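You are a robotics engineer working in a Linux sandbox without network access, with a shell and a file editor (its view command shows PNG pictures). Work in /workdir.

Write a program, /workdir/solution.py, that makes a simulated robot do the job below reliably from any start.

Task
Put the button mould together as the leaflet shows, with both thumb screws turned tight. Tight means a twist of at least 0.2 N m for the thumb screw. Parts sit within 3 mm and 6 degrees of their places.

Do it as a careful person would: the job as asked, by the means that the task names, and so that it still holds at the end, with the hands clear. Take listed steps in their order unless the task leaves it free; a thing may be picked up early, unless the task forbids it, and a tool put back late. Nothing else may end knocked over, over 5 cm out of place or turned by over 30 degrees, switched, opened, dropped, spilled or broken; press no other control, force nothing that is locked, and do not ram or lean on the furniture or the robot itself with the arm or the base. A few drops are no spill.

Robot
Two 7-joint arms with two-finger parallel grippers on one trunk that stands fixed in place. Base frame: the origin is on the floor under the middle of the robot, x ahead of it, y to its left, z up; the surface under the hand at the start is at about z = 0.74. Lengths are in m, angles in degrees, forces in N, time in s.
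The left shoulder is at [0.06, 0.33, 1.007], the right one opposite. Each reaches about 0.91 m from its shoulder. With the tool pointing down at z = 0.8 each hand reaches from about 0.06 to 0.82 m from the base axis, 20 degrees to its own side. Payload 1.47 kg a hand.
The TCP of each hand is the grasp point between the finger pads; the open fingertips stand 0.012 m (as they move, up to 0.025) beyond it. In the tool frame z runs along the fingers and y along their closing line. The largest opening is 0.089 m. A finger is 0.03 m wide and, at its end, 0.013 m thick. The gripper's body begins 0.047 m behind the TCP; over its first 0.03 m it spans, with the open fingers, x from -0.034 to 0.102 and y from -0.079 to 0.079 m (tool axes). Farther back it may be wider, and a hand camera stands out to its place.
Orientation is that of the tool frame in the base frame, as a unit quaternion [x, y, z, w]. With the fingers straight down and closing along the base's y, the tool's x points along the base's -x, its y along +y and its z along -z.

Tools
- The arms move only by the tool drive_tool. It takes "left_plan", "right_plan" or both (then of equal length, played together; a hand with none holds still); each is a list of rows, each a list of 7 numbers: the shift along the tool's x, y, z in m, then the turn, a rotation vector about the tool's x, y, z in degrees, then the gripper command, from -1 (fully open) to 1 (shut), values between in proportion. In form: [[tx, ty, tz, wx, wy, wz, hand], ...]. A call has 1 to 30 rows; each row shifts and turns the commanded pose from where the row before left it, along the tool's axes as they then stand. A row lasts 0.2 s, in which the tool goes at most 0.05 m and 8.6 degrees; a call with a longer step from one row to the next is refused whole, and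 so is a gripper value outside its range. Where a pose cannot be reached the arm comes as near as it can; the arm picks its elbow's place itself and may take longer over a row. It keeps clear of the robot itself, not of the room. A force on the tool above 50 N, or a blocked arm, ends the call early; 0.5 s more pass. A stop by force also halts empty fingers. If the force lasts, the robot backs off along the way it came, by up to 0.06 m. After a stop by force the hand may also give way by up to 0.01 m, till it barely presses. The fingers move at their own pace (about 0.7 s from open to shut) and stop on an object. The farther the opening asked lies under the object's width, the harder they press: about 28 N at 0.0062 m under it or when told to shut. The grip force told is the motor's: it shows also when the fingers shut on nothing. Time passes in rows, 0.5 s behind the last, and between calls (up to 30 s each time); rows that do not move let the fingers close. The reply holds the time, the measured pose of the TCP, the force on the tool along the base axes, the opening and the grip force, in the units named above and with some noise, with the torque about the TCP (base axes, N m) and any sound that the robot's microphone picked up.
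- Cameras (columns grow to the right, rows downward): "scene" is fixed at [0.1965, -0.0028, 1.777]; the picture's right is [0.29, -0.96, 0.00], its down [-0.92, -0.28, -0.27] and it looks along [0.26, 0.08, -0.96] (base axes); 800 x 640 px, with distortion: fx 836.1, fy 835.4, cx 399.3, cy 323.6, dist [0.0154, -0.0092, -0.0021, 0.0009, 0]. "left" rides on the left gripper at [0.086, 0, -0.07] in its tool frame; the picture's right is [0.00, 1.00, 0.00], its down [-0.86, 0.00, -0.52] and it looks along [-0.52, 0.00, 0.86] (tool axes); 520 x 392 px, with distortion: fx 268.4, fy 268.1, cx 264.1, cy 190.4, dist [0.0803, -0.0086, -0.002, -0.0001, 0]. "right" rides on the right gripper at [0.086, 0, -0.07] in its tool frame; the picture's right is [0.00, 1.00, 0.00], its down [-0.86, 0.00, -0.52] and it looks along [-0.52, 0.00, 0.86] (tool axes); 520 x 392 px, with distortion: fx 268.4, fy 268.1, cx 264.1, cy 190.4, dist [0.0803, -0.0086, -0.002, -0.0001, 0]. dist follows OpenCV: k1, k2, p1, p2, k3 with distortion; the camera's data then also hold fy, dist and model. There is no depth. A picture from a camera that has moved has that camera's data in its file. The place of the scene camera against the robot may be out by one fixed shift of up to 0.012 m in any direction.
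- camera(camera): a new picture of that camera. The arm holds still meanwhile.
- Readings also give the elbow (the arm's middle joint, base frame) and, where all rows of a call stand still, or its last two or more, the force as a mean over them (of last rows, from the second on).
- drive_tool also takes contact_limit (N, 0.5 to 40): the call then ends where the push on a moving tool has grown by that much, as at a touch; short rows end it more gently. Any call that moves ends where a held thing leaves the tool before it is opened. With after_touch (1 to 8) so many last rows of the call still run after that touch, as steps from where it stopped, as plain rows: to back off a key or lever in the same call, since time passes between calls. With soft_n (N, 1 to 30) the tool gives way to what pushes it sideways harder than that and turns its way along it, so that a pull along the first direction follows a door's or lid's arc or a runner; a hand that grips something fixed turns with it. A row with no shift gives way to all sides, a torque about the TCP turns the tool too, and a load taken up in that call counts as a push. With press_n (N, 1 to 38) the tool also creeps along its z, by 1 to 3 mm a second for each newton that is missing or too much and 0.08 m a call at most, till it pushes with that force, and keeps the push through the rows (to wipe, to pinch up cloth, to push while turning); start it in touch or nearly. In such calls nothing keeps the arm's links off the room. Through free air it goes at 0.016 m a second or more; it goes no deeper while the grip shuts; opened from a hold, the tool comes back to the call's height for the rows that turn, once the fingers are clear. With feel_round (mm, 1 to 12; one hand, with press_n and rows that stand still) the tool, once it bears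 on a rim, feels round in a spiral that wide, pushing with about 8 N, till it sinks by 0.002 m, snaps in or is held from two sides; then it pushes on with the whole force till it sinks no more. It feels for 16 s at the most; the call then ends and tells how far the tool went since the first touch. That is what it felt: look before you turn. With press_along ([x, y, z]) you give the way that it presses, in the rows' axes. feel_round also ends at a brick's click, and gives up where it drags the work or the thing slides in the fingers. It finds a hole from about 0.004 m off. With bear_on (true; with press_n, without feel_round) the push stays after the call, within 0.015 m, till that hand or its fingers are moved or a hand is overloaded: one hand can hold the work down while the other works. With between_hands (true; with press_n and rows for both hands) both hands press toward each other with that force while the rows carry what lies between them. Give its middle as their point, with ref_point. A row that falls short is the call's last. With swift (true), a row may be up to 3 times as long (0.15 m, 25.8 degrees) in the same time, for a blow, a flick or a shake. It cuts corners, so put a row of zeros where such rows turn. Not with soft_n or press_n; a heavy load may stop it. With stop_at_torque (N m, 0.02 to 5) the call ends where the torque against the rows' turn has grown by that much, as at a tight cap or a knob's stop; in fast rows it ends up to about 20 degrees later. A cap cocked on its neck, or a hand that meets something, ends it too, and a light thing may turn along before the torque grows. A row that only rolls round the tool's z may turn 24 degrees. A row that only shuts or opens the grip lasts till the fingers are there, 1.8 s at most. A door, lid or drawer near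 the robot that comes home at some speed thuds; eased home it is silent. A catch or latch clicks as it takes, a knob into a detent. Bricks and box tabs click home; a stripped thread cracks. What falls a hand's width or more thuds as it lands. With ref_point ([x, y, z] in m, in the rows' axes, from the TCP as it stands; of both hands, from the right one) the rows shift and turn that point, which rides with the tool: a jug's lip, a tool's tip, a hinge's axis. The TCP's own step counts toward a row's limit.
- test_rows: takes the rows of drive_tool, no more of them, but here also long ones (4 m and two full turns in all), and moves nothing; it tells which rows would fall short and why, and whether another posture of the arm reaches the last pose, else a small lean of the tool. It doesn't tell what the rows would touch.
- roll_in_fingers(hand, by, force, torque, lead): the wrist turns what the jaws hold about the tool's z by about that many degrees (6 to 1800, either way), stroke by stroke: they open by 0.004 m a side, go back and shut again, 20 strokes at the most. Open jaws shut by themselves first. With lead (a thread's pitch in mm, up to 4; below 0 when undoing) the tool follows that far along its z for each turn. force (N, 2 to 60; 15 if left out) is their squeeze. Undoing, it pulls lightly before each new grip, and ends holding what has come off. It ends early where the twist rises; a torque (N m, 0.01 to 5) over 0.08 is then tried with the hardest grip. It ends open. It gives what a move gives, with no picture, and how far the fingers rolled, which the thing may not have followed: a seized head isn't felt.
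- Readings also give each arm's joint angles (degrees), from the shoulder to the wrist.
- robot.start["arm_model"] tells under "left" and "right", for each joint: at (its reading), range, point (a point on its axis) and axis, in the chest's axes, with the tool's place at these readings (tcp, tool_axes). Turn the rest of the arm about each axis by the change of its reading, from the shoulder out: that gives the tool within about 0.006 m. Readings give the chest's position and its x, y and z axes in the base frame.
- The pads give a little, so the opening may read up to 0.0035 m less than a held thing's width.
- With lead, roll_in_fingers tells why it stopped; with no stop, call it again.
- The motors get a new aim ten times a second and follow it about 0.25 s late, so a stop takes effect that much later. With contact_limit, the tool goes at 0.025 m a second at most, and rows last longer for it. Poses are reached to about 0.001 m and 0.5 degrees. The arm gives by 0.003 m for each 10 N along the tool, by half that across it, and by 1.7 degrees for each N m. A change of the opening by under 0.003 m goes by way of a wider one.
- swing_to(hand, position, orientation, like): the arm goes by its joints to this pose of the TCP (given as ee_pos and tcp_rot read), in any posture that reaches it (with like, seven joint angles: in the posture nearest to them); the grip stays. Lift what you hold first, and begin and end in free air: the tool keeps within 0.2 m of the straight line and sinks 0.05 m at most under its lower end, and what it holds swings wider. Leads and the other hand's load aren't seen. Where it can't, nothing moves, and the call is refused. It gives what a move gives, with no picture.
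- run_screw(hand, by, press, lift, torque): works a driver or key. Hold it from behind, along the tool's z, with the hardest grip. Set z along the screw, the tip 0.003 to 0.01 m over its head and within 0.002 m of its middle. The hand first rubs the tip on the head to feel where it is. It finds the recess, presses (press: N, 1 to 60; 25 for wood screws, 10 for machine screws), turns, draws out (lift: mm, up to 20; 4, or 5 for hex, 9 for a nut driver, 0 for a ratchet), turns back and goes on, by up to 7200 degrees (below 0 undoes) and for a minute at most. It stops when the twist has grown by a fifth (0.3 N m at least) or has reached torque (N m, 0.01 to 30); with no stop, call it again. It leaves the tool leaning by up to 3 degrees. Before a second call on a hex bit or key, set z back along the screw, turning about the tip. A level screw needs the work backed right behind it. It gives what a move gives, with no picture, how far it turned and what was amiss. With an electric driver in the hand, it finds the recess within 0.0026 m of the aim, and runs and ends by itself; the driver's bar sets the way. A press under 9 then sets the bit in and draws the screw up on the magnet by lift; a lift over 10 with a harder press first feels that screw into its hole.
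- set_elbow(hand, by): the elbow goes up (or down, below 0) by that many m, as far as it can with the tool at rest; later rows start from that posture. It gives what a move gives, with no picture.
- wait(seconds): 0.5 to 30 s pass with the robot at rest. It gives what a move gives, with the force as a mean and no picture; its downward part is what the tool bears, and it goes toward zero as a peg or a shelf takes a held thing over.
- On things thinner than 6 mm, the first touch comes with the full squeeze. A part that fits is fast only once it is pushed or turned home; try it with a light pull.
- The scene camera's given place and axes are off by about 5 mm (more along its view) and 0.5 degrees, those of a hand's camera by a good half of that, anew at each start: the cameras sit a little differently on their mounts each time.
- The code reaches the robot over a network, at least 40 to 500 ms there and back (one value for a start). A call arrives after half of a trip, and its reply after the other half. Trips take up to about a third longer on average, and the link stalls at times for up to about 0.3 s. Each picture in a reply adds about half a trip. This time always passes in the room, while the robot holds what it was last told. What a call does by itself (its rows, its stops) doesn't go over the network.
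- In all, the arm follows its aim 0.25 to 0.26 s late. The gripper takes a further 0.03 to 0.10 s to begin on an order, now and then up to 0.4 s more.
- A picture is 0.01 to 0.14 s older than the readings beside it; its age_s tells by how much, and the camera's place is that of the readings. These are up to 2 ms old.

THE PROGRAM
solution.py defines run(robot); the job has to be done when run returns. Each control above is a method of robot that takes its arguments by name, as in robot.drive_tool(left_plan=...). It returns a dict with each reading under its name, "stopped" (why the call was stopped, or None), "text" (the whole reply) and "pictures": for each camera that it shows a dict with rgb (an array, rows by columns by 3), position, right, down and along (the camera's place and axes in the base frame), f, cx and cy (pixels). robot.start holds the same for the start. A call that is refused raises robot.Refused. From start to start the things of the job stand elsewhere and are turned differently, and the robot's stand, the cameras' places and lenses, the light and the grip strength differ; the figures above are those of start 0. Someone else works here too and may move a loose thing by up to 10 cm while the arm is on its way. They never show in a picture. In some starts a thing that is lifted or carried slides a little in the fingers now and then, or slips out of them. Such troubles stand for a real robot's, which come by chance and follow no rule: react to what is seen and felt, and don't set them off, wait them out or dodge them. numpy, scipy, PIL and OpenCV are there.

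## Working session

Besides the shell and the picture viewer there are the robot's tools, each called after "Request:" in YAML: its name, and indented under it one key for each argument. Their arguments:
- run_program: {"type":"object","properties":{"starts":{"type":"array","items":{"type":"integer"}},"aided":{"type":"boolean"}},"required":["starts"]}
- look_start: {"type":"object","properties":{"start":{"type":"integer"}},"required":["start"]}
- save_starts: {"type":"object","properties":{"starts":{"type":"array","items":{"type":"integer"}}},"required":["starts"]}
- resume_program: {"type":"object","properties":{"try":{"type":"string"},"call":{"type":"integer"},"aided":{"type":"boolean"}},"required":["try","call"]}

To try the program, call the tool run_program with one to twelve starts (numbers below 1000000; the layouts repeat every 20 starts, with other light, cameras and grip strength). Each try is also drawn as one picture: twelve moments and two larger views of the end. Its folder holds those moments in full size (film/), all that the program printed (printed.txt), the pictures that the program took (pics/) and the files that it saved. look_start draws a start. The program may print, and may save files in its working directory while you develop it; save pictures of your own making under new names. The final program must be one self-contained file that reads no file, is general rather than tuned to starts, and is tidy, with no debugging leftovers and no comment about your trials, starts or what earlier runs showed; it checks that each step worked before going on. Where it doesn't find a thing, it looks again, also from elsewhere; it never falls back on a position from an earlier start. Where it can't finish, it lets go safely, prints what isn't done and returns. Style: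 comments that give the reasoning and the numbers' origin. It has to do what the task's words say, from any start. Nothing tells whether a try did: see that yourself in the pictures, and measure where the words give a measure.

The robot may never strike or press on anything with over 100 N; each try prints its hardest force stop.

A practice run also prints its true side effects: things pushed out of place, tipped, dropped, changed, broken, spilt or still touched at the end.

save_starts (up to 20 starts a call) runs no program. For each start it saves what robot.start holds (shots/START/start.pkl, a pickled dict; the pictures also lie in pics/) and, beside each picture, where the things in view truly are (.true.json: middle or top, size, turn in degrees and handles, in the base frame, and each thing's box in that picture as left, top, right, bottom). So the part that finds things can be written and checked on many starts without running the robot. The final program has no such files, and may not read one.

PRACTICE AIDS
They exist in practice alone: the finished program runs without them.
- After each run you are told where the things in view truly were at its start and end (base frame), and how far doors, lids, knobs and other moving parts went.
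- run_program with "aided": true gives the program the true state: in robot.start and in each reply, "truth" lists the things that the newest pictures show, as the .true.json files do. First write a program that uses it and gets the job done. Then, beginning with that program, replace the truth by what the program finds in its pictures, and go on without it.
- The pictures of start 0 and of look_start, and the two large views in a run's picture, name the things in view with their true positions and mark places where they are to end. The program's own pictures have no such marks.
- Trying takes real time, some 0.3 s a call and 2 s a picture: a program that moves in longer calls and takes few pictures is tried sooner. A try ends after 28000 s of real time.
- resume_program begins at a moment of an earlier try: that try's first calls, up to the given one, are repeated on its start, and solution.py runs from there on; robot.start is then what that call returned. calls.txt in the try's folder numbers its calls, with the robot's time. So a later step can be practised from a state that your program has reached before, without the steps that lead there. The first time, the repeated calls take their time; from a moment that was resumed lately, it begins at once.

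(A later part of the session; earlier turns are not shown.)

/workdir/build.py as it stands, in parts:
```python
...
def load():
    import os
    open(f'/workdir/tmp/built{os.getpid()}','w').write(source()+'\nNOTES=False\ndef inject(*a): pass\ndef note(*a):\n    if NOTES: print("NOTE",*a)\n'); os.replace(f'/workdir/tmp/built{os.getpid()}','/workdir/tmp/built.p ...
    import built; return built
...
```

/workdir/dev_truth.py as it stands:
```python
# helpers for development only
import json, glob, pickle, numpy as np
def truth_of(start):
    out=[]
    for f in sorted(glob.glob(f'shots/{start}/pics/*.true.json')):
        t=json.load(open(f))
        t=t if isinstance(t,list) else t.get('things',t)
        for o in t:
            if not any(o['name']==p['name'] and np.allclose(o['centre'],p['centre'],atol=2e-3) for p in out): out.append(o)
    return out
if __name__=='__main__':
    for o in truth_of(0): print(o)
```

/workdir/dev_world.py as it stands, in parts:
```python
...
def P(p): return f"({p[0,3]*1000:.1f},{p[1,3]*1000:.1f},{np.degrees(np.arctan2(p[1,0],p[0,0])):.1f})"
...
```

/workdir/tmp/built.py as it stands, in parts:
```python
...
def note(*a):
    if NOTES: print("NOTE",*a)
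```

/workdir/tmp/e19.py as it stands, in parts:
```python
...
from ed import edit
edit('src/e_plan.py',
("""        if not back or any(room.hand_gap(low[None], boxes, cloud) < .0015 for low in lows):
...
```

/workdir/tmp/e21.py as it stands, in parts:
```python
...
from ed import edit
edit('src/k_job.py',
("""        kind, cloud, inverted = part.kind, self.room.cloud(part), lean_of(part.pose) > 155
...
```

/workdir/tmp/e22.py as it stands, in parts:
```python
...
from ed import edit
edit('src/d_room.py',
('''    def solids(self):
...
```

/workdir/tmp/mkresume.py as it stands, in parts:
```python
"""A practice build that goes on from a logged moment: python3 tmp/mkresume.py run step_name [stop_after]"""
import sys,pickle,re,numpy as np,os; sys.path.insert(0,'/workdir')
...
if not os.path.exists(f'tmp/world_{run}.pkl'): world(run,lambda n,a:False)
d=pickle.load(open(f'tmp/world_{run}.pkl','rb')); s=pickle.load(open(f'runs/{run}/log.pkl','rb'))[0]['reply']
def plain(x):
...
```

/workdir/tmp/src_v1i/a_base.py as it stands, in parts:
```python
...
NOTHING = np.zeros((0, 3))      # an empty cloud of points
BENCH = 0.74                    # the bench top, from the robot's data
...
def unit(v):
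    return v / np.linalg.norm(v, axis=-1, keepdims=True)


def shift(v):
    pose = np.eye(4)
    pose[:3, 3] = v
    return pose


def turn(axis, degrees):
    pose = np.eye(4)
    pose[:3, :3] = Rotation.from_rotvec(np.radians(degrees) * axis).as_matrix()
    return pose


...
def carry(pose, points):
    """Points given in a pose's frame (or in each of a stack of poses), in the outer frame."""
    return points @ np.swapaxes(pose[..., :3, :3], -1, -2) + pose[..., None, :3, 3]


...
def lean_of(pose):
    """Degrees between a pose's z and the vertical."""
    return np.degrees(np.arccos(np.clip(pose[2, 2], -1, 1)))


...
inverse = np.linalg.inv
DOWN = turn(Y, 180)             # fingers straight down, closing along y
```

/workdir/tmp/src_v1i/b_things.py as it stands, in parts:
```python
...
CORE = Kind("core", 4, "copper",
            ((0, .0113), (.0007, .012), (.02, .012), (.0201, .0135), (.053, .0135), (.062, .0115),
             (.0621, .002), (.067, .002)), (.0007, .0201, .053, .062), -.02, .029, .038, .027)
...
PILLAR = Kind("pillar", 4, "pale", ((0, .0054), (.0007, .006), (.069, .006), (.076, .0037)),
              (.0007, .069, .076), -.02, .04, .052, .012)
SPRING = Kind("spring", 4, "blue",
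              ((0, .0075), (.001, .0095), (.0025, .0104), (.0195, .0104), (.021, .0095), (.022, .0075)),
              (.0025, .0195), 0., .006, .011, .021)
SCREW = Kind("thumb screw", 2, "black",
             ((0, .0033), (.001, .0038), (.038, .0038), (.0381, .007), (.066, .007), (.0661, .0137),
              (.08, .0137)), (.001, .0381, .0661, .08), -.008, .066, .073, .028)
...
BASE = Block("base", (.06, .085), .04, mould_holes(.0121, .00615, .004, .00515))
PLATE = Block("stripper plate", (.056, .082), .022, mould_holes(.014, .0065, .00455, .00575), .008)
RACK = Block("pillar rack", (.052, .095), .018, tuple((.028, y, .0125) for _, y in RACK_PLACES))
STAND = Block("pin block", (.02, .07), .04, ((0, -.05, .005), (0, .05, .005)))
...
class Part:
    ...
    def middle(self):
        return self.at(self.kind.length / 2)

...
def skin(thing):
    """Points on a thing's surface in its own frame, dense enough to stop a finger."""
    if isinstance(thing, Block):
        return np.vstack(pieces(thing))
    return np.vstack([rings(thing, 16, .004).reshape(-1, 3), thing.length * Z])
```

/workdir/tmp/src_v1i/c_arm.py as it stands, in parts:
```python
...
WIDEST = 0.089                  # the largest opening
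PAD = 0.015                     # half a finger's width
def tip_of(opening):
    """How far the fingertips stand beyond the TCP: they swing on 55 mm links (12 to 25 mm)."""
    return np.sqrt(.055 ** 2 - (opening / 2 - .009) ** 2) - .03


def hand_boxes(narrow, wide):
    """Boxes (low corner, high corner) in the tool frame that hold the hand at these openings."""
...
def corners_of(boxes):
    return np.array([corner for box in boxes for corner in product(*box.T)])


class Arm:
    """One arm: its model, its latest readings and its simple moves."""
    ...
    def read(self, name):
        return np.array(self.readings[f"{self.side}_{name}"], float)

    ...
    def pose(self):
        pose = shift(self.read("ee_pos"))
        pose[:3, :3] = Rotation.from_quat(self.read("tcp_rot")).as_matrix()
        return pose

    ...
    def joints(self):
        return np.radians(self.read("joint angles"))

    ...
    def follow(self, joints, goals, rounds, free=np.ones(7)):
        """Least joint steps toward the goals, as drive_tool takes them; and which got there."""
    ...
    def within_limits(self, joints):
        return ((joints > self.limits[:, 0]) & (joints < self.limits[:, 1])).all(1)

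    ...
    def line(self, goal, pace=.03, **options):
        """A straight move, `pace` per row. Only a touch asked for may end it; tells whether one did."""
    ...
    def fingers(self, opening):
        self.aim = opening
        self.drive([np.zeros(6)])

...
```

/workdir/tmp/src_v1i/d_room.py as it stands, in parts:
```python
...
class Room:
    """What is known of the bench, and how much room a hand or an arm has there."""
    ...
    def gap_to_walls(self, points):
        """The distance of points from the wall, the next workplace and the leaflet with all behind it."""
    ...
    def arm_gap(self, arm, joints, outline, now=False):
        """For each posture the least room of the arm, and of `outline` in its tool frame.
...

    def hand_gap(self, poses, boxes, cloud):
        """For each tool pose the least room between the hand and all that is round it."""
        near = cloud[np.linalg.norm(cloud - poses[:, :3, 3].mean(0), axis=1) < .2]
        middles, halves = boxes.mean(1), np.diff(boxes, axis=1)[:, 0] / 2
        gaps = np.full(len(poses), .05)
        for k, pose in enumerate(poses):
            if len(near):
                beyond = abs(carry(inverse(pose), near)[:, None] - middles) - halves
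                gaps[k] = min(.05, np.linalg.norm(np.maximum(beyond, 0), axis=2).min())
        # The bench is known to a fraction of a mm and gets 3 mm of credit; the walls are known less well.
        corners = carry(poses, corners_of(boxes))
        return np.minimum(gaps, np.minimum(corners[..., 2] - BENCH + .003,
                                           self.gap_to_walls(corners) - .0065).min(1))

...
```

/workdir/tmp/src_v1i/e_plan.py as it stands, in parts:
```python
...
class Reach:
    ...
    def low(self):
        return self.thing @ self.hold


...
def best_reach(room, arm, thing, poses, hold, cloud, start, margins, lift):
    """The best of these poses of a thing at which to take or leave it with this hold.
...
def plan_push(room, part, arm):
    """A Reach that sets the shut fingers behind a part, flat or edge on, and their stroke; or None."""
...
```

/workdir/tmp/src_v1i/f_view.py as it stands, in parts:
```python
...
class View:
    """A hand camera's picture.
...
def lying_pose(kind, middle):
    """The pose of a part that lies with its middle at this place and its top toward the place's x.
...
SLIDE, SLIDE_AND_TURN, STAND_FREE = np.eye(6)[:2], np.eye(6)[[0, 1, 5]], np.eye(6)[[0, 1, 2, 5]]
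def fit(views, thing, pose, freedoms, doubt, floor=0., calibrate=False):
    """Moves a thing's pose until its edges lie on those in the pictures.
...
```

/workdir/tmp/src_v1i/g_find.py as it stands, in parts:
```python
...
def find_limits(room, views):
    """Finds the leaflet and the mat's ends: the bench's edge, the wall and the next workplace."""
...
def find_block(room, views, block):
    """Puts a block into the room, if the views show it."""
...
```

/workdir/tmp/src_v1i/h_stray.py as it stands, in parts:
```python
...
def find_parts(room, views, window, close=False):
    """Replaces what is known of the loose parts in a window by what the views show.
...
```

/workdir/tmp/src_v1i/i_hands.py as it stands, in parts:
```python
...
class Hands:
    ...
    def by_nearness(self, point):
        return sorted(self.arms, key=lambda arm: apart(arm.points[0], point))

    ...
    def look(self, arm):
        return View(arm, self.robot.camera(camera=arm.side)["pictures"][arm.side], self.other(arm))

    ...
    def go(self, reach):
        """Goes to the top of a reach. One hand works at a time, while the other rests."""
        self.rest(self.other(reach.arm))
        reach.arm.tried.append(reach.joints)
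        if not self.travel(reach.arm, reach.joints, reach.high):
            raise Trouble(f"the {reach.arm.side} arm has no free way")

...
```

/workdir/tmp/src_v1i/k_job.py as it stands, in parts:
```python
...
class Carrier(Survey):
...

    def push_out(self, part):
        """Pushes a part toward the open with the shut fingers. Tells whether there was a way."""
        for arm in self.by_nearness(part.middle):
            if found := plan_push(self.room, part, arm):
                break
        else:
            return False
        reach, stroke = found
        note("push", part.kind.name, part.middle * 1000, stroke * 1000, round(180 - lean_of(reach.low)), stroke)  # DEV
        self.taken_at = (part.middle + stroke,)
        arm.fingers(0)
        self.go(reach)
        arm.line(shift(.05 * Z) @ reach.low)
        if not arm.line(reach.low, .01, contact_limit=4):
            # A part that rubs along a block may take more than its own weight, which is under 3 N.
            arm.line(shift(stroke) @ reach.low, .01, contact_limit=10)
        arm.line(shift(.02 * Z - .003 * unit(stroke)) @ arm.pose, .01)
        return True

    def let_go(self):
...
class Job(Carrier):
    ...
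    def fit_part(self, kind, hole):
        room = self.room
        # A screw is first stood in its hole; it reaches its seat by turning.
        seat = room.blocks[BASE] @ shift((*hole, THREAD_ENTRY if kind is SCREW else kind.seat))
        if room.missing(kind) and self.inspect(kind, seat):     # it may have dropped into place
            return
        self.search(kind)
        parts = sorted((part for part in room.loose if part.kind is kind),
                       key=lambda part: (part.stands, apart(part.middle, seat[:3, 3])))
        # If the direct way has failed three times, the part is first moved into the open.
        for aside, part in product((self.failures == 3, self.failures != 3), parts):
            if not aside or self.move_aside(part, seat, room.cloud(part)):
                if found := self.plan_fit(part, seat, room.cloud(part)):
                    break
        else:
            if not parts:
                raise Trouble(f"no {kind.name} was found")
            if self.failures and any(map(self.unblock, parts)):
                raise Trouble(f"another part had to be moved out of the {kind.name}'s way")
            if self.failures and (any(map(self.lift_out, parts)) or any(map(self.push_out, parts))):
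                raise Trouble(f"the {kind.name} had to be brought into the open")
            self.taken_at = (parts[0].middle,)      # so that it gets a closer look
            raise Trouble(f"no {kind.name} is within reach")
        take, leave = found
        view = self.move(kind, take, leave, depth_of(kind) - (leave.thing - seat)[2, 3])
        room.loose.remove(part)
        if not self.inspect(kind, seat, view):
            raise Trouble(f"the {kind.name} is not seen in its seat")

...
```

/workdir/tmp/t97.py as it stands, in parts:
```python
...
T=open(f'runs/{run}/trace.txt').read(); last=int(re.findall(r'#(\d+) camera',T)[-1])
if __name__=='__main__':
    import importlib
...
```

```bash
cd /workdir; python3 - <<'E'
def sub(f,a,b):
    t=open(f).read(); assert t.count(a)==1,(f,a,t.count(a)); open(f,'w').write(t.replace(a,b))
sub('src/d_room.py','''    def hand_gap(self, poses, boxes, cloud):
        """For each tool pose the least room between the hand and all that is round it."""''',
'''    def hand_gap(self, poses, boxes, cloud, doubt=.0065):
        """For each tool pose the least room round the hand, with the walls nearer than seen by `doubt`."""''')
sub('src/d_room.py','self.gap_to_walls(corners) - .0065).min(1))','self.gap_to_walls(corners) - doubt).min(1))')
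open('src/e_plan.py','a').write('''

def plan_draw(room, part, arm):
    """A Reach that sets the open fingers before a part at a wall, and their stroke round it; or None.

    The wall cannot be nearer than the part's far side, so the fingers may come within 2 mm of that.
    They close along the wall, and the hand leans off it: by 25 degrees, its body clears the wall.
    """
    cloud, points = room.cloud(part), carry(part.pose, skin(part.kind))
    least = room.gap_to_walls(points).min()
    if least > PAD:
        return None
    spot = max((shift((*part.middle[:2], BENCH)) @ turn(Z, yaw) for yaw in range(360)),
               key=lambda spot: room.gap_to_walls(carry(spot, .02 * (X + Z))))      # x points off the wall
    pinched = replace(part.kind, width=np.ptp(points @ spot[:3, 1]))
    boxes = hand_boxes(pinched.width, min(pinched.width + .014, WIDEST))
    for tilt, short in product((25, 35), np.arange(0, PAD, .001)):
        hold = turn(Y, tilt) @ DOWN @ shift(-tip_of(pinched.width) * Z)
        hold[2, 3] += .002 - carry(hold, corners_of(boxes))[:, 2].min()
        spots = np.array([spot @ shift((short + back) * X) for back in np.linspace(0, .06, 5)])
        lows = spots @ hold
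        # The pads get no hold on a part whose axis stays well beyond their tips, as a thin one's does.
        beyond = carry(inverse(lows[0]), part.middle)[2] - tip_of(pinched.width)
        if beyond > .003 or any(room.hand_gap(low[None], boxes, cloud, least) < .002 for low in lows):
            continue
        if reach := best_reach(room, arm, pinched, spots[-1:], hold, cloud, arm.joints, (.007,), .1):
            end, reached = arm.follow(reach.joints[None], lows[:1], 8)
            if reached & arm.within_limits(end) & (room.arm_gap(arm, end, NOTHING) > .008):
                return reach, (lows[0] - lows[-1])[:3, 3]
    return None
''')
sub('src/k_job.py','''    def push_out(self, part):
        """Pushes a part toward the open with the shut fingers. Tells whether there was a way."""
        for arm in self.by_nearness(part.middle):
            if found := plan_push(self.room, part, arm):
                break
        else:
            return False
        reach, stroke = found
        note("push", part.kind.name, part.middle * 1000, stroke * 1000, round(180 - lean_of(reach.low)), stroke)  # DEV
        self.taken_at = (part.middle + stroke,)
        arm.fingers(0)
        self.go(reach)
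        arm.line(shift(.05 * Z) @ reach.low)
        if not arm.line(reach.low, .01, contact_limit=4):
            # A part that rubs along a block may take more than its own weight, which is under 3 N.
            arm.line(shift(stroke) @ reach.low, .01, contact_limit=10)
        arm.line(shift(.02 * Z - .003 * unit(stroke)) @ arm.pose, .01)
        return True
''','''    def plan_stroke(self, planner, part):
        plans = (planner(self.room, part, arm) for arm in self.by_nearness(part.middle))
        return next(filter(None, plans), None)

    def come_down(self, reach):
        """Brings the empty fingers down beside a part. Tells whether they got there untouched."""
        reach.arm.fingers(reach.opening)
        self.go(reach)
        reach.arm.line(shift(.05 * Z) @ reach.low)
        return not reach.arm.line(reach.low, .01, contact_limit=4)

    def push_out(self, part):
        """Pushes a part toward the open with the shut fingers. Tells whether there was a way."""
        if not (found := self.plan_stroke(plan_push, part)):
            return False
        reach, stroke = found
        note("push", part.kind.name, part.middle * 1000, stroke * 1000, round(180 - lean_of(reach.low)), stroke)  # DEV
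        arm, self.taken_at = reach.arm, (part.middle + stroke,)
        if self.come_down(reach):
            # A part that rubs along a block may take more than its own weight, which is under 3 N.
            arm.line(shift(stroke) @ reach.low, .01, contact_limit=10)
        arm.line(shift(.02 * Z - .003 * unit(stroke)) @ arm.pose, .01)
        return True

    def draw_out(self, part):
        """Draws a part off a wall with the fingers' corners. Tells whether there was a way."""
        if not (found := self.plan_stroke(plan_draw, part)):
            return False
        reach, stroke = found
        note("draw", part.kind.name, part.middle * 1000, stroke * 1000, round(180 - lean_of(reach.low)), reach.opening)  # DEV
        arm, self.taken_at = reach.arm, (part.middle - stroke,)
        if self.come_down(reach):
            # At 1 cm a second, a touch of the wall ends the move within 3 mm.
            arm.line(shift(stroke) @ reach.low, .002, contact_limit=4)
            self.look(arm)  # DEV
            arm.fingers(0)
            arm.line(reach.low, .005, contact_limit=10)
            self.look(arm)  # DEV
            arm.fingers(reach.opening)
        arm.line(shift(.03 * Z) @ reach.low, .007)
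        return True
''')
sub('src/k_job.py','''            if self.failures and (any(map(self.lift_out, parts)) or any(map(self.push_out, parts))):
''','''            rescues = (self.lift_out, self.draw_out, self.push_out)
            if self.failures and any(rescue(part) for rescue, part in product(rescues, parts)):
''')
E
cat > tmp/w134.py <<'E'
import sys; sys.path.insert(0,'/workdir')
from dev_world import *
import time
r=pickle.load(open('shots/134/start.pkl','rb')); rob=types.SimpleNamespace(start=r); rd=dict(r)
arms={h:Arm(rob,rd,h) for h in('left','right')}; room=Room(list(arms.values()))
V=[]
for f in sorted(glob.glob('runs/034_start134/pics/*.json')):
    n,h=os.path.basename(f)[:-5].split('_'); n=int(n)
    if n==0 or 60<n<550: continue
    p=json.load(open(f)); p['rgb']=cv2.imread(f[:-4]+'png')[...,::-1]
    c=shift(p['position']); c[:3,:3]=Rotation.from_matrix(np.transpose([p[a] for a in('right','down','along')])).as_matrix()
    t=c@inverse(arms[h].camera); keep=dict(rd)
    rd[h+'_ee_pos']=t[:3,3]; rd[h+'_tcp_rot']=Rotation.from_matrix(t[:3,:3]).as_quat()
    o='right' if h=='left' else 'left'; rd[o+'_ee_pos']=[0,0,3.]
    oth=types.SimpleNamespace(balls=lambda j:(np.array([[[0,0,5.]]]),np.array([.01])),joints=np.zeros(7),pose=shift((0,0,5.)))
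    v=View(arms[h],p,oth); v.n=n; V.append(v); rd.update(keep)
find_limits(room,V[:4]); find_block(room,V[:4],BASE)
for a in arms.values(): print(fit([v for v in V[:10] if v.arm is a],BASE,room.blocks[BASE],SLIDE_AND_TURN,.008,calibrate=True)[1],a.mount*1000)
room.blocks[BASE],s=fit(V[4:10],BASE,room.blocks[BASE],SLIDE_AND_TURN,.002); print(s,room.wall,room.front)
for b in (PLATE,RACK,STAND): find_block(room,V[10:16],b)
print({b.name:P(p) for b,p in room.blocks.items()})
pickle.dump(dict(mount={h:a.mount for h,a in arms.items()},lim=(room.front,room.wall,room.neighbour,room.leaflet),blocks={b.name:p for b,p in room.blocks.items()}),open('tmp/world_034_start134.pkl','wb'))
find_parts(room,V[10:16],room.window); room.loose=[p for p in room.loose if p.kind is SCREW]
spot=np.array([.71,.477,.75]); find_parts(room,V[-2:],(spot[:2]-.06,spot[:2]+.06),close=True)
for p in room.loose: print(p.kind.name,p.middle*1000,p.pose[:3,2],p.score)
for p in room.loose:
    if p.kind is SPRING:
        t=time.time(); f=plan_draw(room,p,arms['left']); print(time.time()-t, f and (f[0].low,f[0].opening,f[1],np.degrees(f[0].joints)))
E
python3 tmp/w134.py
```

```text
1.0 [-0.48  1.7  -0.37 -3.41  0.91  1.81]
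1.0 [ 0.58 -1.09 -3.85 -1.58  7.06 -2.73]
0.7079927338782924 0.48100000000000087 0.2560000000000001
{'base': '(390.2,-10.3,-0.0)', 'stripper plate': '(460.1,-291.9,35.0)', 'pillar rack': '(399.8,259.5,-0.0)', 'pin block': '(522.5,-34.7,175.1)'}
thumb screw [378.09 122.92 749.68] [-0.99  0.04  0.15] 0.8117977528089888
thumb screw [ 387.35 -146.09  749.68] [0.99 0.02 0.15] 0.8074534161490683
spring [709.54 475.84 750.4 ] [ 0.97 -0.26  0.  ] 0.8780487804878049
Traceback (most recent call last):
  File "/workdir/tmp/w134.py", line 28, in <module>
    t=time.time(); f=plan_draw(room,p,arms['left']); print(time.time()-t, f and (f[0].low,f[0].opening,f[1],np.degrees(f[0].joints)))
                     ~~~~~~~~~^^^^^^^^^^^^^^^^^^^^^
  File "/workdir/tmp/built.py", line 833, in plan_draw
    beyond = carry(inverse(lows[0]), part.middle)[2] - tip_of(pinched.width)
             ~~~~~~~~~~~~~~~~~~~~~~~~~~~~~~~~~~~~^^^
IndexError: index 2 is out of bounds for axis 0 with size 1
```

```bash
cd /workdir; grep -n "def carry" -A5 src/a_base.py; sed -i 's|beyond = carry(inverse(lows\[0\]), part.middle)\[2\] - tip_of(pinched.width)|beyond = (part.middle - lows[0, :3, 3]) @ lows[0, :3, 2] - tip_of(pinched.width)|' src/e_plan.py
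cat >> tmp/w134.py <<'E'
        if f: print('finger y max',carry(shift(f[1])@f[0].low,corners_of(hand_boxes(.021,f[0].opening)))[:,1].max())
room.loose=[]
for kind in (SPRING,CORE,PILLAR,SCREW):
  for x in (.3,.4,.5,.6,.7,.8):
    for yaw in (0,30,90):
        p=Part(kind,lying_pose(kind,shift((x,.4,BENCH))@turn(Z,yaw))); p.pose[1,3]+=.487-carry(p.pose,skin(kind))[:,1].max()
        t=time.time(); f=plan_draw(room,p,arms['left']); print(kind.name,x,yaw,round(time.time()-t,1), f and (round(180-lean_of(f[0].low)),round(f[0].opening*1000),f[1]*1000,round(f[0].cost,1)))
E
python3 tmp/w134.py
```

```text
58:def carry(pose, points):
59-    """Points given in a pose's frame (or in each of a stack of poses), in the outer frame."""
60-    return points @ np.swapaxes(pose[..., :3, :3], -1, -2) + pose[..., None, :3, 3]
61-
62-
63-def along(foot, axis):
1.0 [-0.48  1.7  -0.37 -3.41  0.91  1.81]
1.0 [ 0.58 -1.09 -3.85 -1.58  7.06 -2.73]
0.7079927338782924 0.48100000000000087 0.2560000000000001
{'base': '(390.2,-10.3,-0.0)', 'stripper plate': '(460.1,-291.9,35.0)', 'pillar rack': '(399.8,259.5,-0.0)', 'pin block': '(522.5,-34.7,175.1)'}
thumb screw [378.09 122.92 749.68] [-0.99  0.04  0.15] 0.8117977528089888
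thumb screw [ 387.35 -146.09  749.68] [0.99 0.02 0.15] 0.8074534161490683
spring [709.54 475.84 750.4 ] [ 0.97 -0.26  0.  ] 0.8780487804878049
0.19207477569580078 None
spring 0.3 0 0.2 None
spring 0.3 30 0.2 None
spring 0.3 90 0.2 None
spring 0.4 0 0.2 None
spring 0.4 30 0.2 None
spring 0.4 90 0.2 None
spring 0.5 0 0.2 None
spring 0.5 30 0.2 None
spring 0.5 90 0.2 None
spring 0.6 0 0.2 None
spring 0.6 30 0.2 None
spring 0.6 90 0.2 None
spring 0.7 0 0.2 None
spring 0.7 30 0.1 None
spring 0.7 90 0.1 None
spring 0.8 0 0.1 None
spring 0.8 30 0.1 None
spring 0.8 90 0.1 None
core 0.3 0 0.1 None
core 0.3 30 0.1 None
core 0.3 90 0.1 None
core 0.4 0 0.1 None
core 0.4 30 0.1 None
core 0.4 90 0.1 None
core 0.5 0 0.1 None
core 0.5 30 0.1 None
core 0.5 90 0.1 None
core 0.6 0 0.1 None
core 0.6 30 0.1 None
core 0.6 90 0.1 None
core 0.7 0 0.1 None
core 0.7 30 0.1 None
core 0.7 90 0.1 None
core 0.8 0 0.1 None
core 0.8 30 0.1 None
core 0.8 90 0.1 None
pillar 0.3 0 0.1 None
pillar 0.3 30 0.1 None
pillar 0.3 90 0.1 None
pillar 0.4 0 0.1 None
pillar 0.4 30 0.1 None
pillar 0.4 90 0.1 None
pillar 0.5 0 0.1 None
pillar 0.5 30 0.1 None
pillar 0.5 90 0.1 None
pillar 0.6 0 0.1 None
pillar 0.6 30 0.1 None
pillar 0.6 90 0.1 None
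pillar 0.7 0 0.1 None
pillar 0.7 30 0.1 None
pillar 0.7 90 0.1 None
pillar 0.8 0 0.1 None
pillar 0.8 30 0.1 None
pillar 0.8 90 0.1 None
thumb screw 0.3 0 0.1 None
thumb screw 0.3 30 0.1 None
thumb screw 0.3 90 0.1 None
thumb screw 0.4 0 0.2 None
thumb screw 0.4 30 0.1 None
thumb screw 0.4 90 0.1 None
thumb screw 0.5 0 0.1 None
thumb screw 0.5 30 0.1 None
thumb screw 0.5 90 0.1 None
thumb screw 0.6 0 0.1 None
thumb screw 0.6 30 0.1 None
thumb screw 0.6 90 0.1 None
thumb screw 0.7 0 0.1 None
thumb screw 0.7 30 0.1 None
thumb screw 0.7 90 0.1 None
thumb screw 0.8 0 0.1 None
thumb screw 0.8 30 0.1 None
thumb screw 0.8 90 0.1 None
```

```bash
cd /workdir; grep -n "^DOWN\|^SAFE\|^BENCH" src/*.py; cat > tmp/w2.py <<'E'
import sys; sys.path.insert(0,'/workdir')
from dev_world import *
r=pickle.load(open('shots/134/start.pkl','rb')); rob=types.SimpleNamespace(start=r); rd=dict(r)
arms={h:Arm(rob,rd,h) for h in('left','right')}; room=Room(list(arms.values()))
d=pickle.load(open('tmp/world_034_start134.pkl','rb'))
room.front,room.wall,room.neighbour,room.leaflet=d['lim']; room.blocks={b:d['blocks'][b.name] for b in (BASE,PLATE,RACK,STAND) if b.name in d['blocks']}
arm=arms['left']; arms['right'].resting=np.radians([26.3,-3.1,5.2,106.9,.3,76.3,-148.6])
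def at(kind,x,yaw,wall=.487):
    p=Part(kind,lying_pose(kind,shift((x,.4,BENCH))@turn(Z,yaw))); p.pose[1,3]+=wall-carry(p.pose,skin(kind))[:,1].max(); return p
if __name__=='__main__':
    part=at(SPRING,.7,0)
    cloud, points = room.cloud(part), carry(part.pose, skin(part.kind))
    least = room.gap_to_walls(points).min(); print(least)
    spot = max((shift((*part.middle[:2], BENCH)) @ turn(Z, yaw) for yaw in range(360)), key=lambda spot: room.gap_to_walls(carry(spot, .02 * (X + Z))))
    print(spot)
    pinched = replace(part.kind, width=np.ptp(points @ spot[:3, 1])); boxes = hand_boxes(pinched.width, min(pinched.width + .014, WIDEST))
    for tilt, short in product((25, 35), np.arange(0, PAD, .002)):
        hold = turn(Y, tilt) @ DOWN @ shift(-tip_of(pinched.width) * Z)
        hold[2, 3] += .002 - carry(hold, corners_of(boxes))[:, 2].min()
        spots = np.array([spot @ shift((short + back) * X) for back in np.linspace(0, .06, 5)]); lows = spots @ hold
        print(tilt,short,(part.middle - lows[0, :3, 3]) @ lows[0, :3, 2] - tip_of(pinched.width),[room.hand_gap(low[None], boxes, cloud, least)*1000 for low in lows][:2], best_reach(room, arm, pinched, spots[-1:], hold, cloud, arm.joints, (.007,), .1) is not None)
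    print(lows[0])
E
python3 tmp/w2.py
```

```text
src/a_base.py:25:BENCH = 0.74                    # the bench top, from the robot's data
src/a_base.py:26:SAFE = BENCH + 0.125            # what travels stays above this; the finished mould is 0.12 high
src/a_base.py:83:DOWN = turn(Y, 180)             # fingers straight down, closing along y
-0.005999999999999117
[[-0.    1.    0.    0.7 ]
 [-1.   -0.    0.    0.48]
 [ 0.    0.    1.    0.74]
 [ 0.    0.    0.    1.  ]]
25 0.0 -0.0018676520877154885 [array([-57.92]), array([-42.92])] False
25 0.002 -0.0010224155642340887 [array([-55.92]), array([-40.92])] False
25 0.004 -0.00017717904075268895 [array([-53.92]), array([-38.92])] False
25 0.006 0.0006680574827287108 [array([-51.92]), array([-36.92])] False
25 0.008 0.0015132940062101106 [array([-49.92]), array([-34.92])] False
25 0.01 0.0023585305296915104 [array([-47.92]), array([-32.92])] False
25 0.012 0.0032037670531729102 [array([-45.92]), array([-30.92])] True
25 0.014 0.004049003576654307 [array([-43.92]), array([-28.92])] True
35 0.0 0.0001668174838667727 [array([-35.07]), array([-20.07])] True
35 0.002 0.0013139703565688658 [array([-33.07]), array([-18.07])] True
35 0.004 0.0024611232292709555 [array([-31.07]), array([-16.07])] True
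35 0.006 0.0036082761019730486 [array([-29.07]), array([-14.07])] True
35 0.008 0.004755428974675142 [array([-27.07]), array([-12.07])] True
35 0.01 0.005902581847377235 [array([-25.07]), array([-10.07])] True
35 0.012 0.0070497347200793314 [array([-23.07]), array([-8.07])] True
35 0.014 0.008196887592781421 [array([-21.07]), array([-6.07])] True
[[ 0.    1.    0.    0.7 ]
 [ 0.82 -0.    0.57  0.45]
 [ 0.57  0.   -0.82  0.77]
 [ 0.    0.    0.    1.  ]]
```

```bash
cd /workdir; sed -i 's|        hold = turn(Y, tilt) @ DOWN @ shift(-tip_of(pinched.width) \* Z)|        hold = turn(Y, tilt) @ turn(Z, 180) @ DOWN @ shift(-tip_of(pinched.width) * Z)|' src/e_plan.py
cat > tmp/w3.py <<'E'
import sys; sys.path.insert(0,'/workdir/tmp')
from w2 import *
import time
for kind in (SPRING,CORE,PILLAR):
  for x in (.3,.4,.5,.6,.7,.8):
    out=[]
    for yaw in (0,15,90):
        p=at(kind,x,yaw); f=plan_draw(room,p,arm)
        out.append(f and (round(180-lean_of(f[0].low)),round(f[0].opening*1000),round(float(f[0].cost),1),round(1000*float(carry(shift(f[1])@f[0].low,corners_of(hand_boxes(.021,f[0].opening)))[:,1].max()),1),round(1000*float((p.middle-f[1]-f[0].low[:3,3])@f[0].low[:3,2]-tip_of(f[0].opening-.014)),1)))
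    print(kind.name,x,out)
for y in (-.15,0,.15):
    p=Part(SPRING,lying_pose(SPRING,room.leaflet@shift((-.007,y,0))@turn(Z,90))); print('leaflet',p.middle,room.gap_to_walls(carry(p.pose,skin(SPRING))).min(),[ (f:=plan_draw(room,p,a)) and (round(180-lean_of(f[0].low)),f[1]) for a in arms.values()])
E
python3 tmp/w3.py
```

```text
spring 0.3 [None, None, None]
spring 0.4 [None, None, None]
spring 0.5 [(35, 36, 2.6, 484.9, 2.5), (35, 39, 2.6, 484.1, 1.9), (35, 35, 2.6, 484.3, 2.5)]
spring 0.6 [(25, 36, 1.8, 479.2, 2.8), (25, 39, 1.8, 478.4, 2.4), (25, 35, 1.8, 478.6, 2.8)]
spring 0.7 [(25, 36, 1.8, 484.2, 0.7), (25, 39, 1.8, 484.4, -0.2), (25, 35, 1.8, 484.6, 0.2)]
spring 0.8 [None, None, None]
core 0.3 [None, None, (35, 41, 2.7, 465.9, -2.4)]
core 0.4 [None, None, (25, 41, 1.8, 467.2, -4.7)]
core 0.5 [None, (25, 82, 2.1, 472.7, 0.4), (25, 41, 1.7, 467.2, -4.7)]
core 0.6 [(25, 81, 2.1, 478.5, -0.0), (25, 82, 2.1, 478.7, -2.1), (25, 41, 1.8, 467.2, -4.7)]
core 0.7 [(25, 81, 2.1, 484.5, -2.6), (25, 82, 2.1, 484.7, -4.7), (25, 41, 1.8, 467.2, -4.7)]
core 0.8 [None, None, None]
pillar 0.3 [None, None, None]
pillar 0.4 [None, None, (25, 26, 1.8, 462.6, 2.1)]
pillar 0.5 [None, None, (25, 26, 1.7, 462.6, 2.1)]
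pillar 0.6 [None, None, (25, 26, 1.8, 462.6, 2.1)]
pillar 0.7 [None, None, (25, 26, 1.8, 462.6, 2.1)]
pillar 0.8 [None, None, None]
leaflet [ 0.58 -0.13  0.75] 0.0007110169399670652 [None, None]
leaflet [0.63 0.01 0.75] 0.0007110169399670864 [None, None]
leaflet [0.68 0.15 0.75] 0.0007110169399670279 [(25, array([ 0.06, -0.02,  0.  ])), None]
```

```bash
cd /workdir; cat > tmp/w4.py <<'E'
import sys; sys.path.insert(0,'/workdir/tmp')
from w2 import *
for x in (.3,.4,.5,.6,.8):
    part=at(SPRING,x,0)
    cloud, points = room.cloud(part), carry(part.pose, skin(part.kind))
    least = room.gap_to_walls(points).min()
    spot = max((shift((*part.middle[:2], BENCH)) @ turn(Z, yaw) for yaw in range(360)), key=lambda spot: room.gap_to_walls(carry(spot, .02 * (X + Z))))
    pinched = replace(part.kind, width=np.ptp(points @ spot[:3, 1])); boxes = hand_boxes(pinched.width, min(pinched.width + .014, WIDEST))
    for tilt in (15,25,35):
      hold = turn(Y, tilt) @ turn(Z,180) @ DOWN @ shift(-tip_of(pinched.width) * Z)
      hold[2, 3] += .002 - carry(hold, corners_of(boxes))[:, 2].min()
      short=next(s for s in np.arange(0,.03,.001) if room.hand_gap((spot@shift(s*X)@hold)[None],boxes,NOTHING,least)>=.002)
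      out=[]
      for back in (.025,.04,.06,.09):
        spots = np.array([spot @ shift((short + b) * X) for b in np.linspace(0, back, 5)]); lows = spots @ hold
        reach=best_reach(room, arm, pinched, spots[-1:], hold, cloud, arm.joints, (.007,), .1)
        g=None
        if reach:
            end, reached = arm.follow(reach.joints[None], lows[:1], 8); g=(bool(reached[0]&arm.within_limits(end)[0]),round(1000*room.arm_gap(arm,end,NOTHING)[0]))
        out.append((round(1000*min(room.hand_gap(low[None], boxes, cloud, least)[0] for low in lows)),g))
      print(x,tilt,round(1000*short),round(1000*((part.middle - lows[0, :3, 3]) @ lows[0, :3, 2] - tip_of(pinched.width)),1),out)
E
python3 tmp/w4.py
```

```text
0.3 15 7 -2.6 [(3, None), (3, None), (3, None), (3, None)]
0.3 25 6 0.7 [(3, None), (3, None), (3, None), (3, None)]
0.3 35 4 2.5 [(2, None), (2, None), (2, None), (2, (True, 11))]
0.4 15 7 -2.6 [(3, None), (3, None), (3, (True, -40)), (3, (True, -40))]
0.4 25 6 0.7 [(3, (True, -6)), (3, (True, -5)), (3, (True, -5)), (3, (True, -6))]
0.4 35 4 2.5 [(0, None), (0, None), (0, None), (0, None)]
0.5 15 7 -2.6 [(3, None), (3, (True, -24)), (3, (True, -23)), (3, (True, -35))]
0.5 25 6 0.7 [(3, (True, -2)), (3, (True, -2)), (3, (True, -2)), (3, (True, -3))]
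0.5 35 4 2.5 [(2, (True, 7)), (2, (True, 9)), (2, (True, 11)), (2, (True, 11))]
0.6 15 7 -2.6 [(3, (True, -5)), (3, (True, -5)), (3, (True, -16)), (3, (True, -30))]
0.6 25 6 0.7 [(3, (True, 3)), (3, (True, 3)), (3, (True, 3)), (3, (True, 4))]
0.6 35 4 2.5 [(2, (True, 11)), (2, (True, 11)), (2, (True, 11)), (2, (True, 11))]
0.8 15 7 -2.6 [(3, None), (3, None), (3, None), (3, None)]
0.8 25 6 0.7 [(3, None), (3, None), (3, None), (3, None)]
0.8 35 4 2.5 [(2, None), (2, None), (2, None), (2, None)]
```

```bash
cd /workdir; python3 - <<'E'
def sub(f,a,b):
    t=open(f).read(); assert t.count(a)==1,(f,a,t.count(a)); open(f,'w').write(t.replace(a,b))
f='src/e_plan.py'
sub(f,"for tilt, short in product((25, 35), np.arange(0, PAD, .001)):","for short, tilt, run_up in product(np.arange(0, PAD, .001), (25, 35, 45), (.06, .035, .09)):")
sub(f,"for back in np.linspace(0, .06, 5)])","for back in np.linspace(0, run_up, 5)])")
sub(f,"""        # The pads get no hold on a part whose axis stays well beyond their tips, as a thin one's does.
""","""        # The pads get no hold on a thin part, whose axis stays 6 mm or more beyond their tips.
""")
sub(f,"if beyond > .003 or","if beyond > .0045 or")
sub('src/k_job.py',"""            # At 1 cm a second, a touch of the wall ends the move within 3 mm.
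            arm.line(shift(stroke) @ reach.low, .002, contact_limit=4)
""","""            # At 15 mm a second or less, a touch of the wall ends the move within 4 mm.
            arm.line(shift(stroke) @ reach.low, .002, contact_limit=4)
""")
t=open('tmp/mkresume.py').read()
t=t.replace("s=pickle.load(open(f'runs/{run}/log.pkl','rb'))[0]['reply']","s=pickle.load(open('shots/134/start.pkl','rb'))")
open('tmp/mkresume134.py','w').write(t)
E
python3 tmp/w3.py; python3 tmp/mkresume134.py 034_start134 "fitting spring 4" 1 && python3 build.py dev tmp/resume.py && python3 -m py_compile solution.py && tail -12 solution.py | cut -c1-200
```

```text
spring 0.3 [(35, 36, 2.7, 484.9, 2.5), (35, 39, 2.7, 484.1, 1.9), (35, 35, 2.7, 484.3, 2.5)]
spring 0.4 [None, None, None]
spring 0.5 [(35, 36, 2.6, 484.9, 2.5), (35, 39, 2.6, 484.1, 1.9), (35, 35, 2.6, 484.3, 2.5)]
spring 0.6 [(35, 36, 2.6, 484.9, 2.5), (35, 39, 2.7, 484.1, 1.9), (35, 35, 2.6, 484.3, 2.5)]
spring 0.7 [(35, 36, 2.7, 484.9, 2.5), (35, 39, 2.7, 484.1, 1.9), (35, 35, 2.7, 484.3, 2.5)]
spring 0.8 [None, None, None]
core 0.3 [None, None, (35, 41, 2.7, 465.9, -2.4)]
core 0.4 [None, None, (25, 41, 1.8, 467.2, -4.7)]
core 0.5 [None, (25, 82, 2.1, 472.7, 0.4), (25, 41, 1.7, 467.2, -4.7)]
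core 0.6 [(25, 81, 2.1, 478.5, -0.0), (25, 82, 2.1, 478.7, -2.1), (25, 41, 1.8, 467.2, -4.7)]
core 0.7 [(25, 81, 2.1, 485.5, -3.0), (25, 82, 2.1, 484.7, -4.7), (25, 41, 1.8, 467.2, -4.7)]
core 0.8 [None, None, None]
pillar 0.3 [None, None, (35, 26, 2.7, 461.3, 3.8)]
pillar 0.4 [None, None, (25, 26, 1.8, 462.6, 2.1)]
pillar 0.5 [None, None, (25, 26, 1.7, 462.6, 2.1)]
pillar 0.6 [None, None, (25, 26, 1.8, 462.6, 2.1)]
pillar 0.7 [None, (25, 89, 2.2, 485.2, 4.0), (25, 26, 1.8, 462.6, 2.1)]
pillar 0.8 [None, None, None]
leaflet [ 0.58 -0.13  0.75] 0.0007110169399670652 [None, None]
leaflet [0.63 0.01 0.75] 0.0007110169399670864 [None, (25, array([ 0.03, -0.01,  0.  ]))]
leaflet [0.68 0.15 0.75] 0.0007110169399670279 [(35, array([ 0.03, -0.01,  0.  ])), None]
    now=spy.start; spy.start=FIRST; job=Job(spy); room=job.room
    job.left.readings.update({k:v for k,v in now.items() if k.startswith(("left_","right_"))})
    for arm in job.arms: arm.mount=np.array(WORLD["mount"][arm.side]); arm.resting=arm.joints; arm.aim=min(WIDEST,arm.opening+.001)
    room.front,room.wall,room.neighbour,leaf=WORLD["lim"]; room.leaflet=np.array(leaf)
    room.blocks={b:np.array(WORLD["blocks"][b.name]) for b in (BASE,PLATE,RACK,STAND)}; room.rest=carry(room.blocks[PLATE],REST)
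    steps=[*job.steps()]; k=[s[0] for s in steps].index('fitting spring 4')
    for name,f,a in steps[:k]:
        if f==job.fit_part: room.fitted.append(Part(a[0],room.blocks[BASE]@shift((*a[1],THREAD_ENTRY if a[0] is SCREW else a[0].seat))))
        if f==job.fit_plate: room.blocks[PLATE]=room.blocks[BASE]@shift(PLATE_SEAT*Z); room.plate_is_on=True
    job.let_go(); job.make_room(); job.take_stock()
    job.steps=lambda: steps[k:k+1]
    print("left undone:",job.assemble())
```

Request:
resume_program:
  try: "034_start134"
  call: 308

```text
start 134: the program ran to its end; ended at 2840 s after 697 calls; force stops 0; side effects: none; picture: runs/036_start134/film.png
truly, at the start (base frame, m): guide pillar middle [0.372, 0.33, 0.778], turned 90.0 degrees; copper core middle [0.495, 0.334, 0.773], turned 27.0 degrees; die spring middle [0.483, 0.21, 0.751], turned -94.0 degrees; guide pillar middle [0.372, 0.283, 0.778], turned 90.0 degrees; copper core middle [0.509, 0.155, 0.773], turned 93.0 degrees; die spring middle [0.667, 0.382, 0.751], turned 112.0 degrees; guide pillar middle [0.372, 0.236, 0.778], turned 90.0 degrees; copper core middle [0.413, 0.428, 0.773], turned 110.0 degrees; die spring middle [0.547, 0.254, 0.751], turned 143.0 degrees; guide pillar middle [0.372, 0.189, 0.778], turned 90.0 degrees; copper core middle [0.515, 0.42, 0.773], turned -34.0 degrees; die spring middle [0.309, 0.231, 0.751], turned -84.0 degrees; brass locating pin middle [0.522, -0.034, 0.771], turned 85.0 degrees; stripper plate middle [0.459, -0.291, 0.777], turned -55.0 degrees; thumb screw middle [0.387, -0.145, 0.75], turned 91.0 degrees; thumb screw middle [0.378, 0.123, 0.75], turned -93.0 degrees
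truly, at the end (base frame, m): guide pillar middle [0.35, -0.076, 0.798], turned 0.0 degrees; copper core middle [0.414, -0.041, 0.793], turned -17.0 degrees; die spring middle [0.429, 0.055, 0.791], turned -162.0 degrees; guide pillar middle [0.35, 0.056, 0.798], turned 56.0 degrees; copper core middle [0.414, 0.021, 0.793], turned 78.0 degrees; die spring middle [0.35, -0.076, 0.791], turned 28.0 degrees; guide pillar middle [0.43, -0.076, 0.798], turned 59.0 degrees; copper core middle [0.366, 0.021, 0.793], turned 35.0 degrees; die spring middle [0.349, 0.056, 0.791], turned 120.0 degrees; guide pillar middle [0.43, 0.056, 0.798], turned 31.0 degrees; copper core middle [0.366, -0.041, 0.793], turned -94.0 degrees; die spring middle [0.431, -0.076, 0.791], turned -129.0 degrees; brass locating pin middle [0.346, -0.01, 0.791], turned 124.0 degrees; stripper plate middle [0.459, -0.291, 0.777], turned -55.0 degrees; thumb screw middle [0.332, -0.188, 0.75], turned -90.0 degrees; thumb screw middle [0.592, 0.33, 0.75], turned -91.0 degrees
While fitting spring 4: no spring was found.
While fitting spring 4: no spring is within reach.
While fitting spring 4: the spring had to be brought into the open.
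While fitting spring 4: the spring had to be brought into the open.
While fitting spring 4: the spring had to be brought into the open.
While fitting spring 4: no spring was found.
While fitting spring 4: no spring was found.
left undone: ['fitting spring 4']
calls 697 sim 2839.8 real 2981 cpu 1869
```

```bash
cd /workdir; cp -r src tmp/src_v4_untested; cp tmp/solution_v3.py solution.py; cmp solution.py runs/034_start130/solution.py && echo "restored: identical to the version run on 130-139"; grep -nE "NOTE (TROUBLE|draw|push|plan|seat|stock|check)" runs/036_start134/trace.txt | cut -c1-170 | head -60
```

```text
restored: identical to the version run on 130-139
21:NOTE stock {'base': [390.0, -10.0], 'stripper plate': [459.0, -290.0], 'pillar rack': [400.0, 261.0], 'pin block': [522.0, -34.0]} [0, 0, 0, 1, 0]
50:NOTE stock {'base': [390.0, -10.0], 'stripper plate': [459.0, -289.0], 'pillar rack': [399.0, 261.0], 'pin block': [522.0, -33.0]} [0, 0, 0, 1, 0]
57:NOTE seat spring 3 [0.82 1.56 4.62] 0.0 0.51
144:NOTE TROUBLE no spring was found
162:NOTE stock {'base': [390.0, -10.0], 'stripper plate': [459.0, -289.0], 'pillar rack': [399.0, 261.0], 'pin block': [521.0, -34.0]} [0, 0, 0, 1, 0]
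191:NOTE stock {'base': [390.0, -10.0], 'stripper plate': [459.0, -289.0], 'pillar rack': [399.0, 261.0], 'pin block': [521.0, -33.0]} [0, 0, 0, 1, 0]
198:NOTE seat spring 3 [0.76 1.71 4.33] 0.0 0.5
287:NOTE TROUBLE no spring is within reach
325:NOTE stock {'base': [390.0, -10.0], 'stripper plate': [459.0, -289.0], 'pillar rack': [400.0, 261.0], 'pin block': [521.0, -33.0]} [0, 0, 0, 1, 0]
375:NOTE stock {'base': [390.0, -10.0], 'stripper plate': [459.0, -290.0], 'pillar rack': [399.0, 261.0], 'pin block': [521.0, -33.0]} [0, 0, 0, 1, 0]
382:NOTE seat spring 3 [0.9  1.38 3.91] 0.0 0.53
467:NOTE push spring [325.89 -61.99 750.4 ] [ -0. -88.   0.] 20 [-0.   -0.09  0.  ]
474:NOTE TROUBLE the spring had to be brought into the open
525:NOTE stock {'base': [390.0, -10.0], 'stripper plate': [459.0, -289.0], 'pillar rack': [399.0, 261.0], 'pin block': [522.0, -33.0]} [0, 0, 0, 1, 1]
578:NOTE stock {'base': [390.0, -10.0], 'stripper plate': [459.0, -289.0], 'pillar rack': [399.0, 260.0], 'pin block': [521.0, -33.0]} [0, 0, 0, 1, 0]
585:NOTE seat spring 3 [0.91 1.41 4.08] 0.0 0.51
674:NOTE push spring [325.45 -61.64 750.4 ] [ -0. -88.   0.] 20 [-0.   -0.09  0.  ]
681:NOTE TROUBLE the spring had to be brought into the open
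732:NOTE stock {'base': [390.0, -10.0], 'stripper plate': [459.0, -289.0], 'pillar rack': [399.0, 261.0], 'pin block': [522.0, -33.0]} [0, 0, 0, 1, 1]
783:NOTE stock {'base': [390.0, -10.0], 'stripper plate': [458.0, -289.0], 'pillar rack': [399.0, 261.0], 'pin block': [522.0, -32.0]} [0, 0, 0, 1, 0]
790:NOTE seat spring 3 [0.61 1.53 3.43] 0.0 0.48
875:NOTE push spring [325.6  -62.34 750.4 ] [ -0. -88.   0.] 20 [-0.   -0.09  0.  ]
882:NOTE TROUBLE the spring had to be brought into the open
933:NOTE stock {'base': [390.0, -10.0], 'stripper plate': [459.0, -289.0], 'pillar rack': [400.0, 261.0], 'pin block': [522.0, -33.0]} [0, 0, 0, 1, 1]
984:NOTE stock {'base': [390.0, -10.0], 'stripper plate': [459.0, -289.0], 'pillar rack': [399.0, 260.0], 'pin block': [520.0, -32.0]} [0, 0, 0, 1, 0]
991:NOTE seat spring 3 [1.03 1.32 0.61] 0.0 0.55
1074:NOTE TROUBLE no spring was found
1125:NOTE stock {'base': [390.0, -10.0], 'stripper plate': [459.0, -289.0], 'pillar rack': [399.0, 261.0], 'pin block': [522.0, -33.0]} [0, 0, 0, 1, 1]
1176:NOTE stock {'base': [390.0, -10.0], 'stripper plate': [459.0, -289.0], 'pillar rack': [399.0, 261.0], 'pin block': [521.0, -33.0]} [0, 0, 0, 1, 0]
1183:NOTE seat spring 3 [0.67 1.33 4.17] 0.0 0.51
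1266:NOTE TROUBLE no spring was found
```

View /workdir/runs/036_start134/film.png

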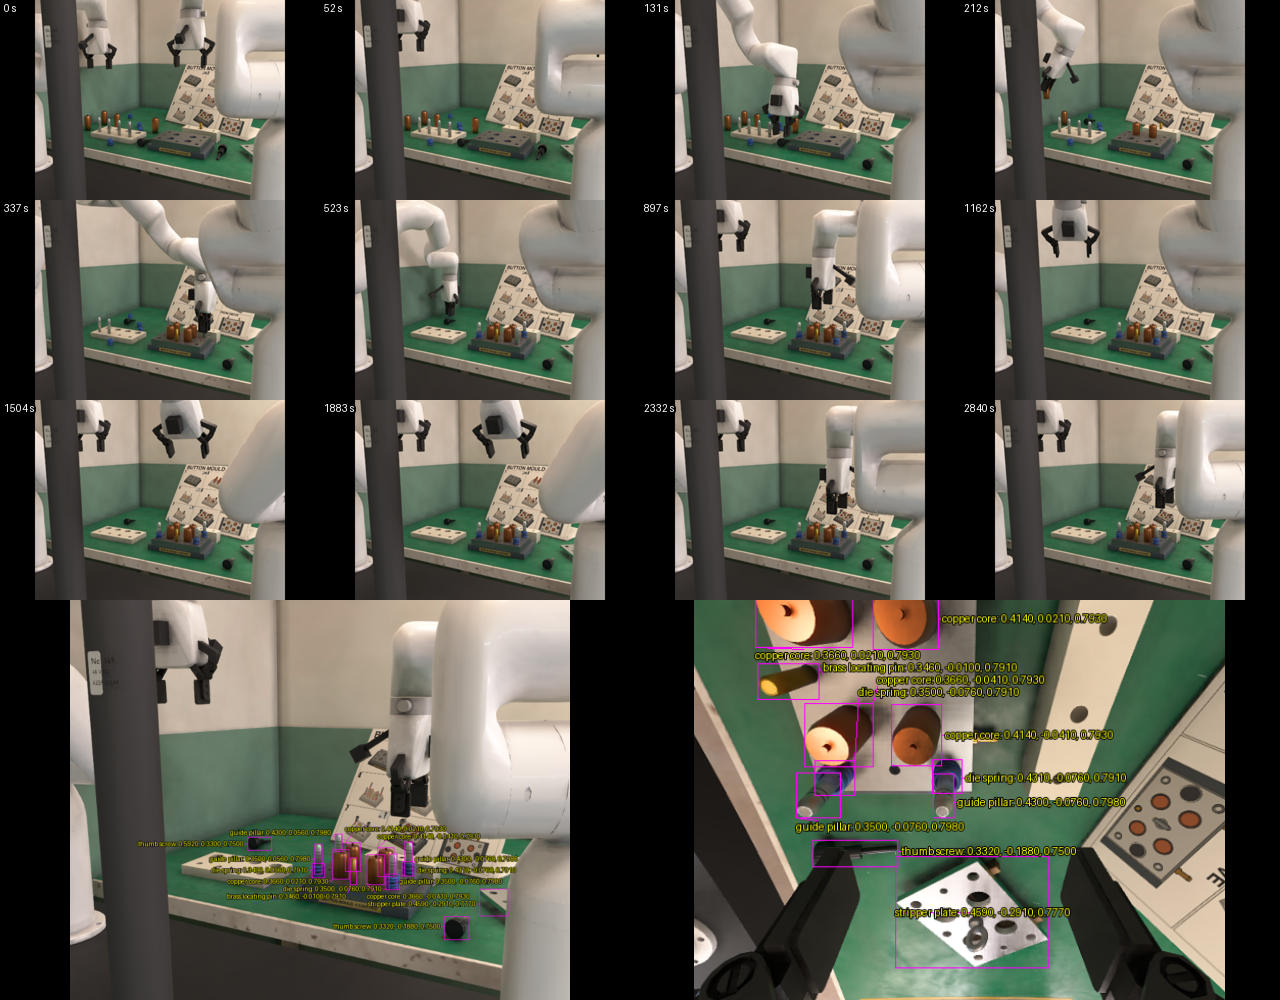

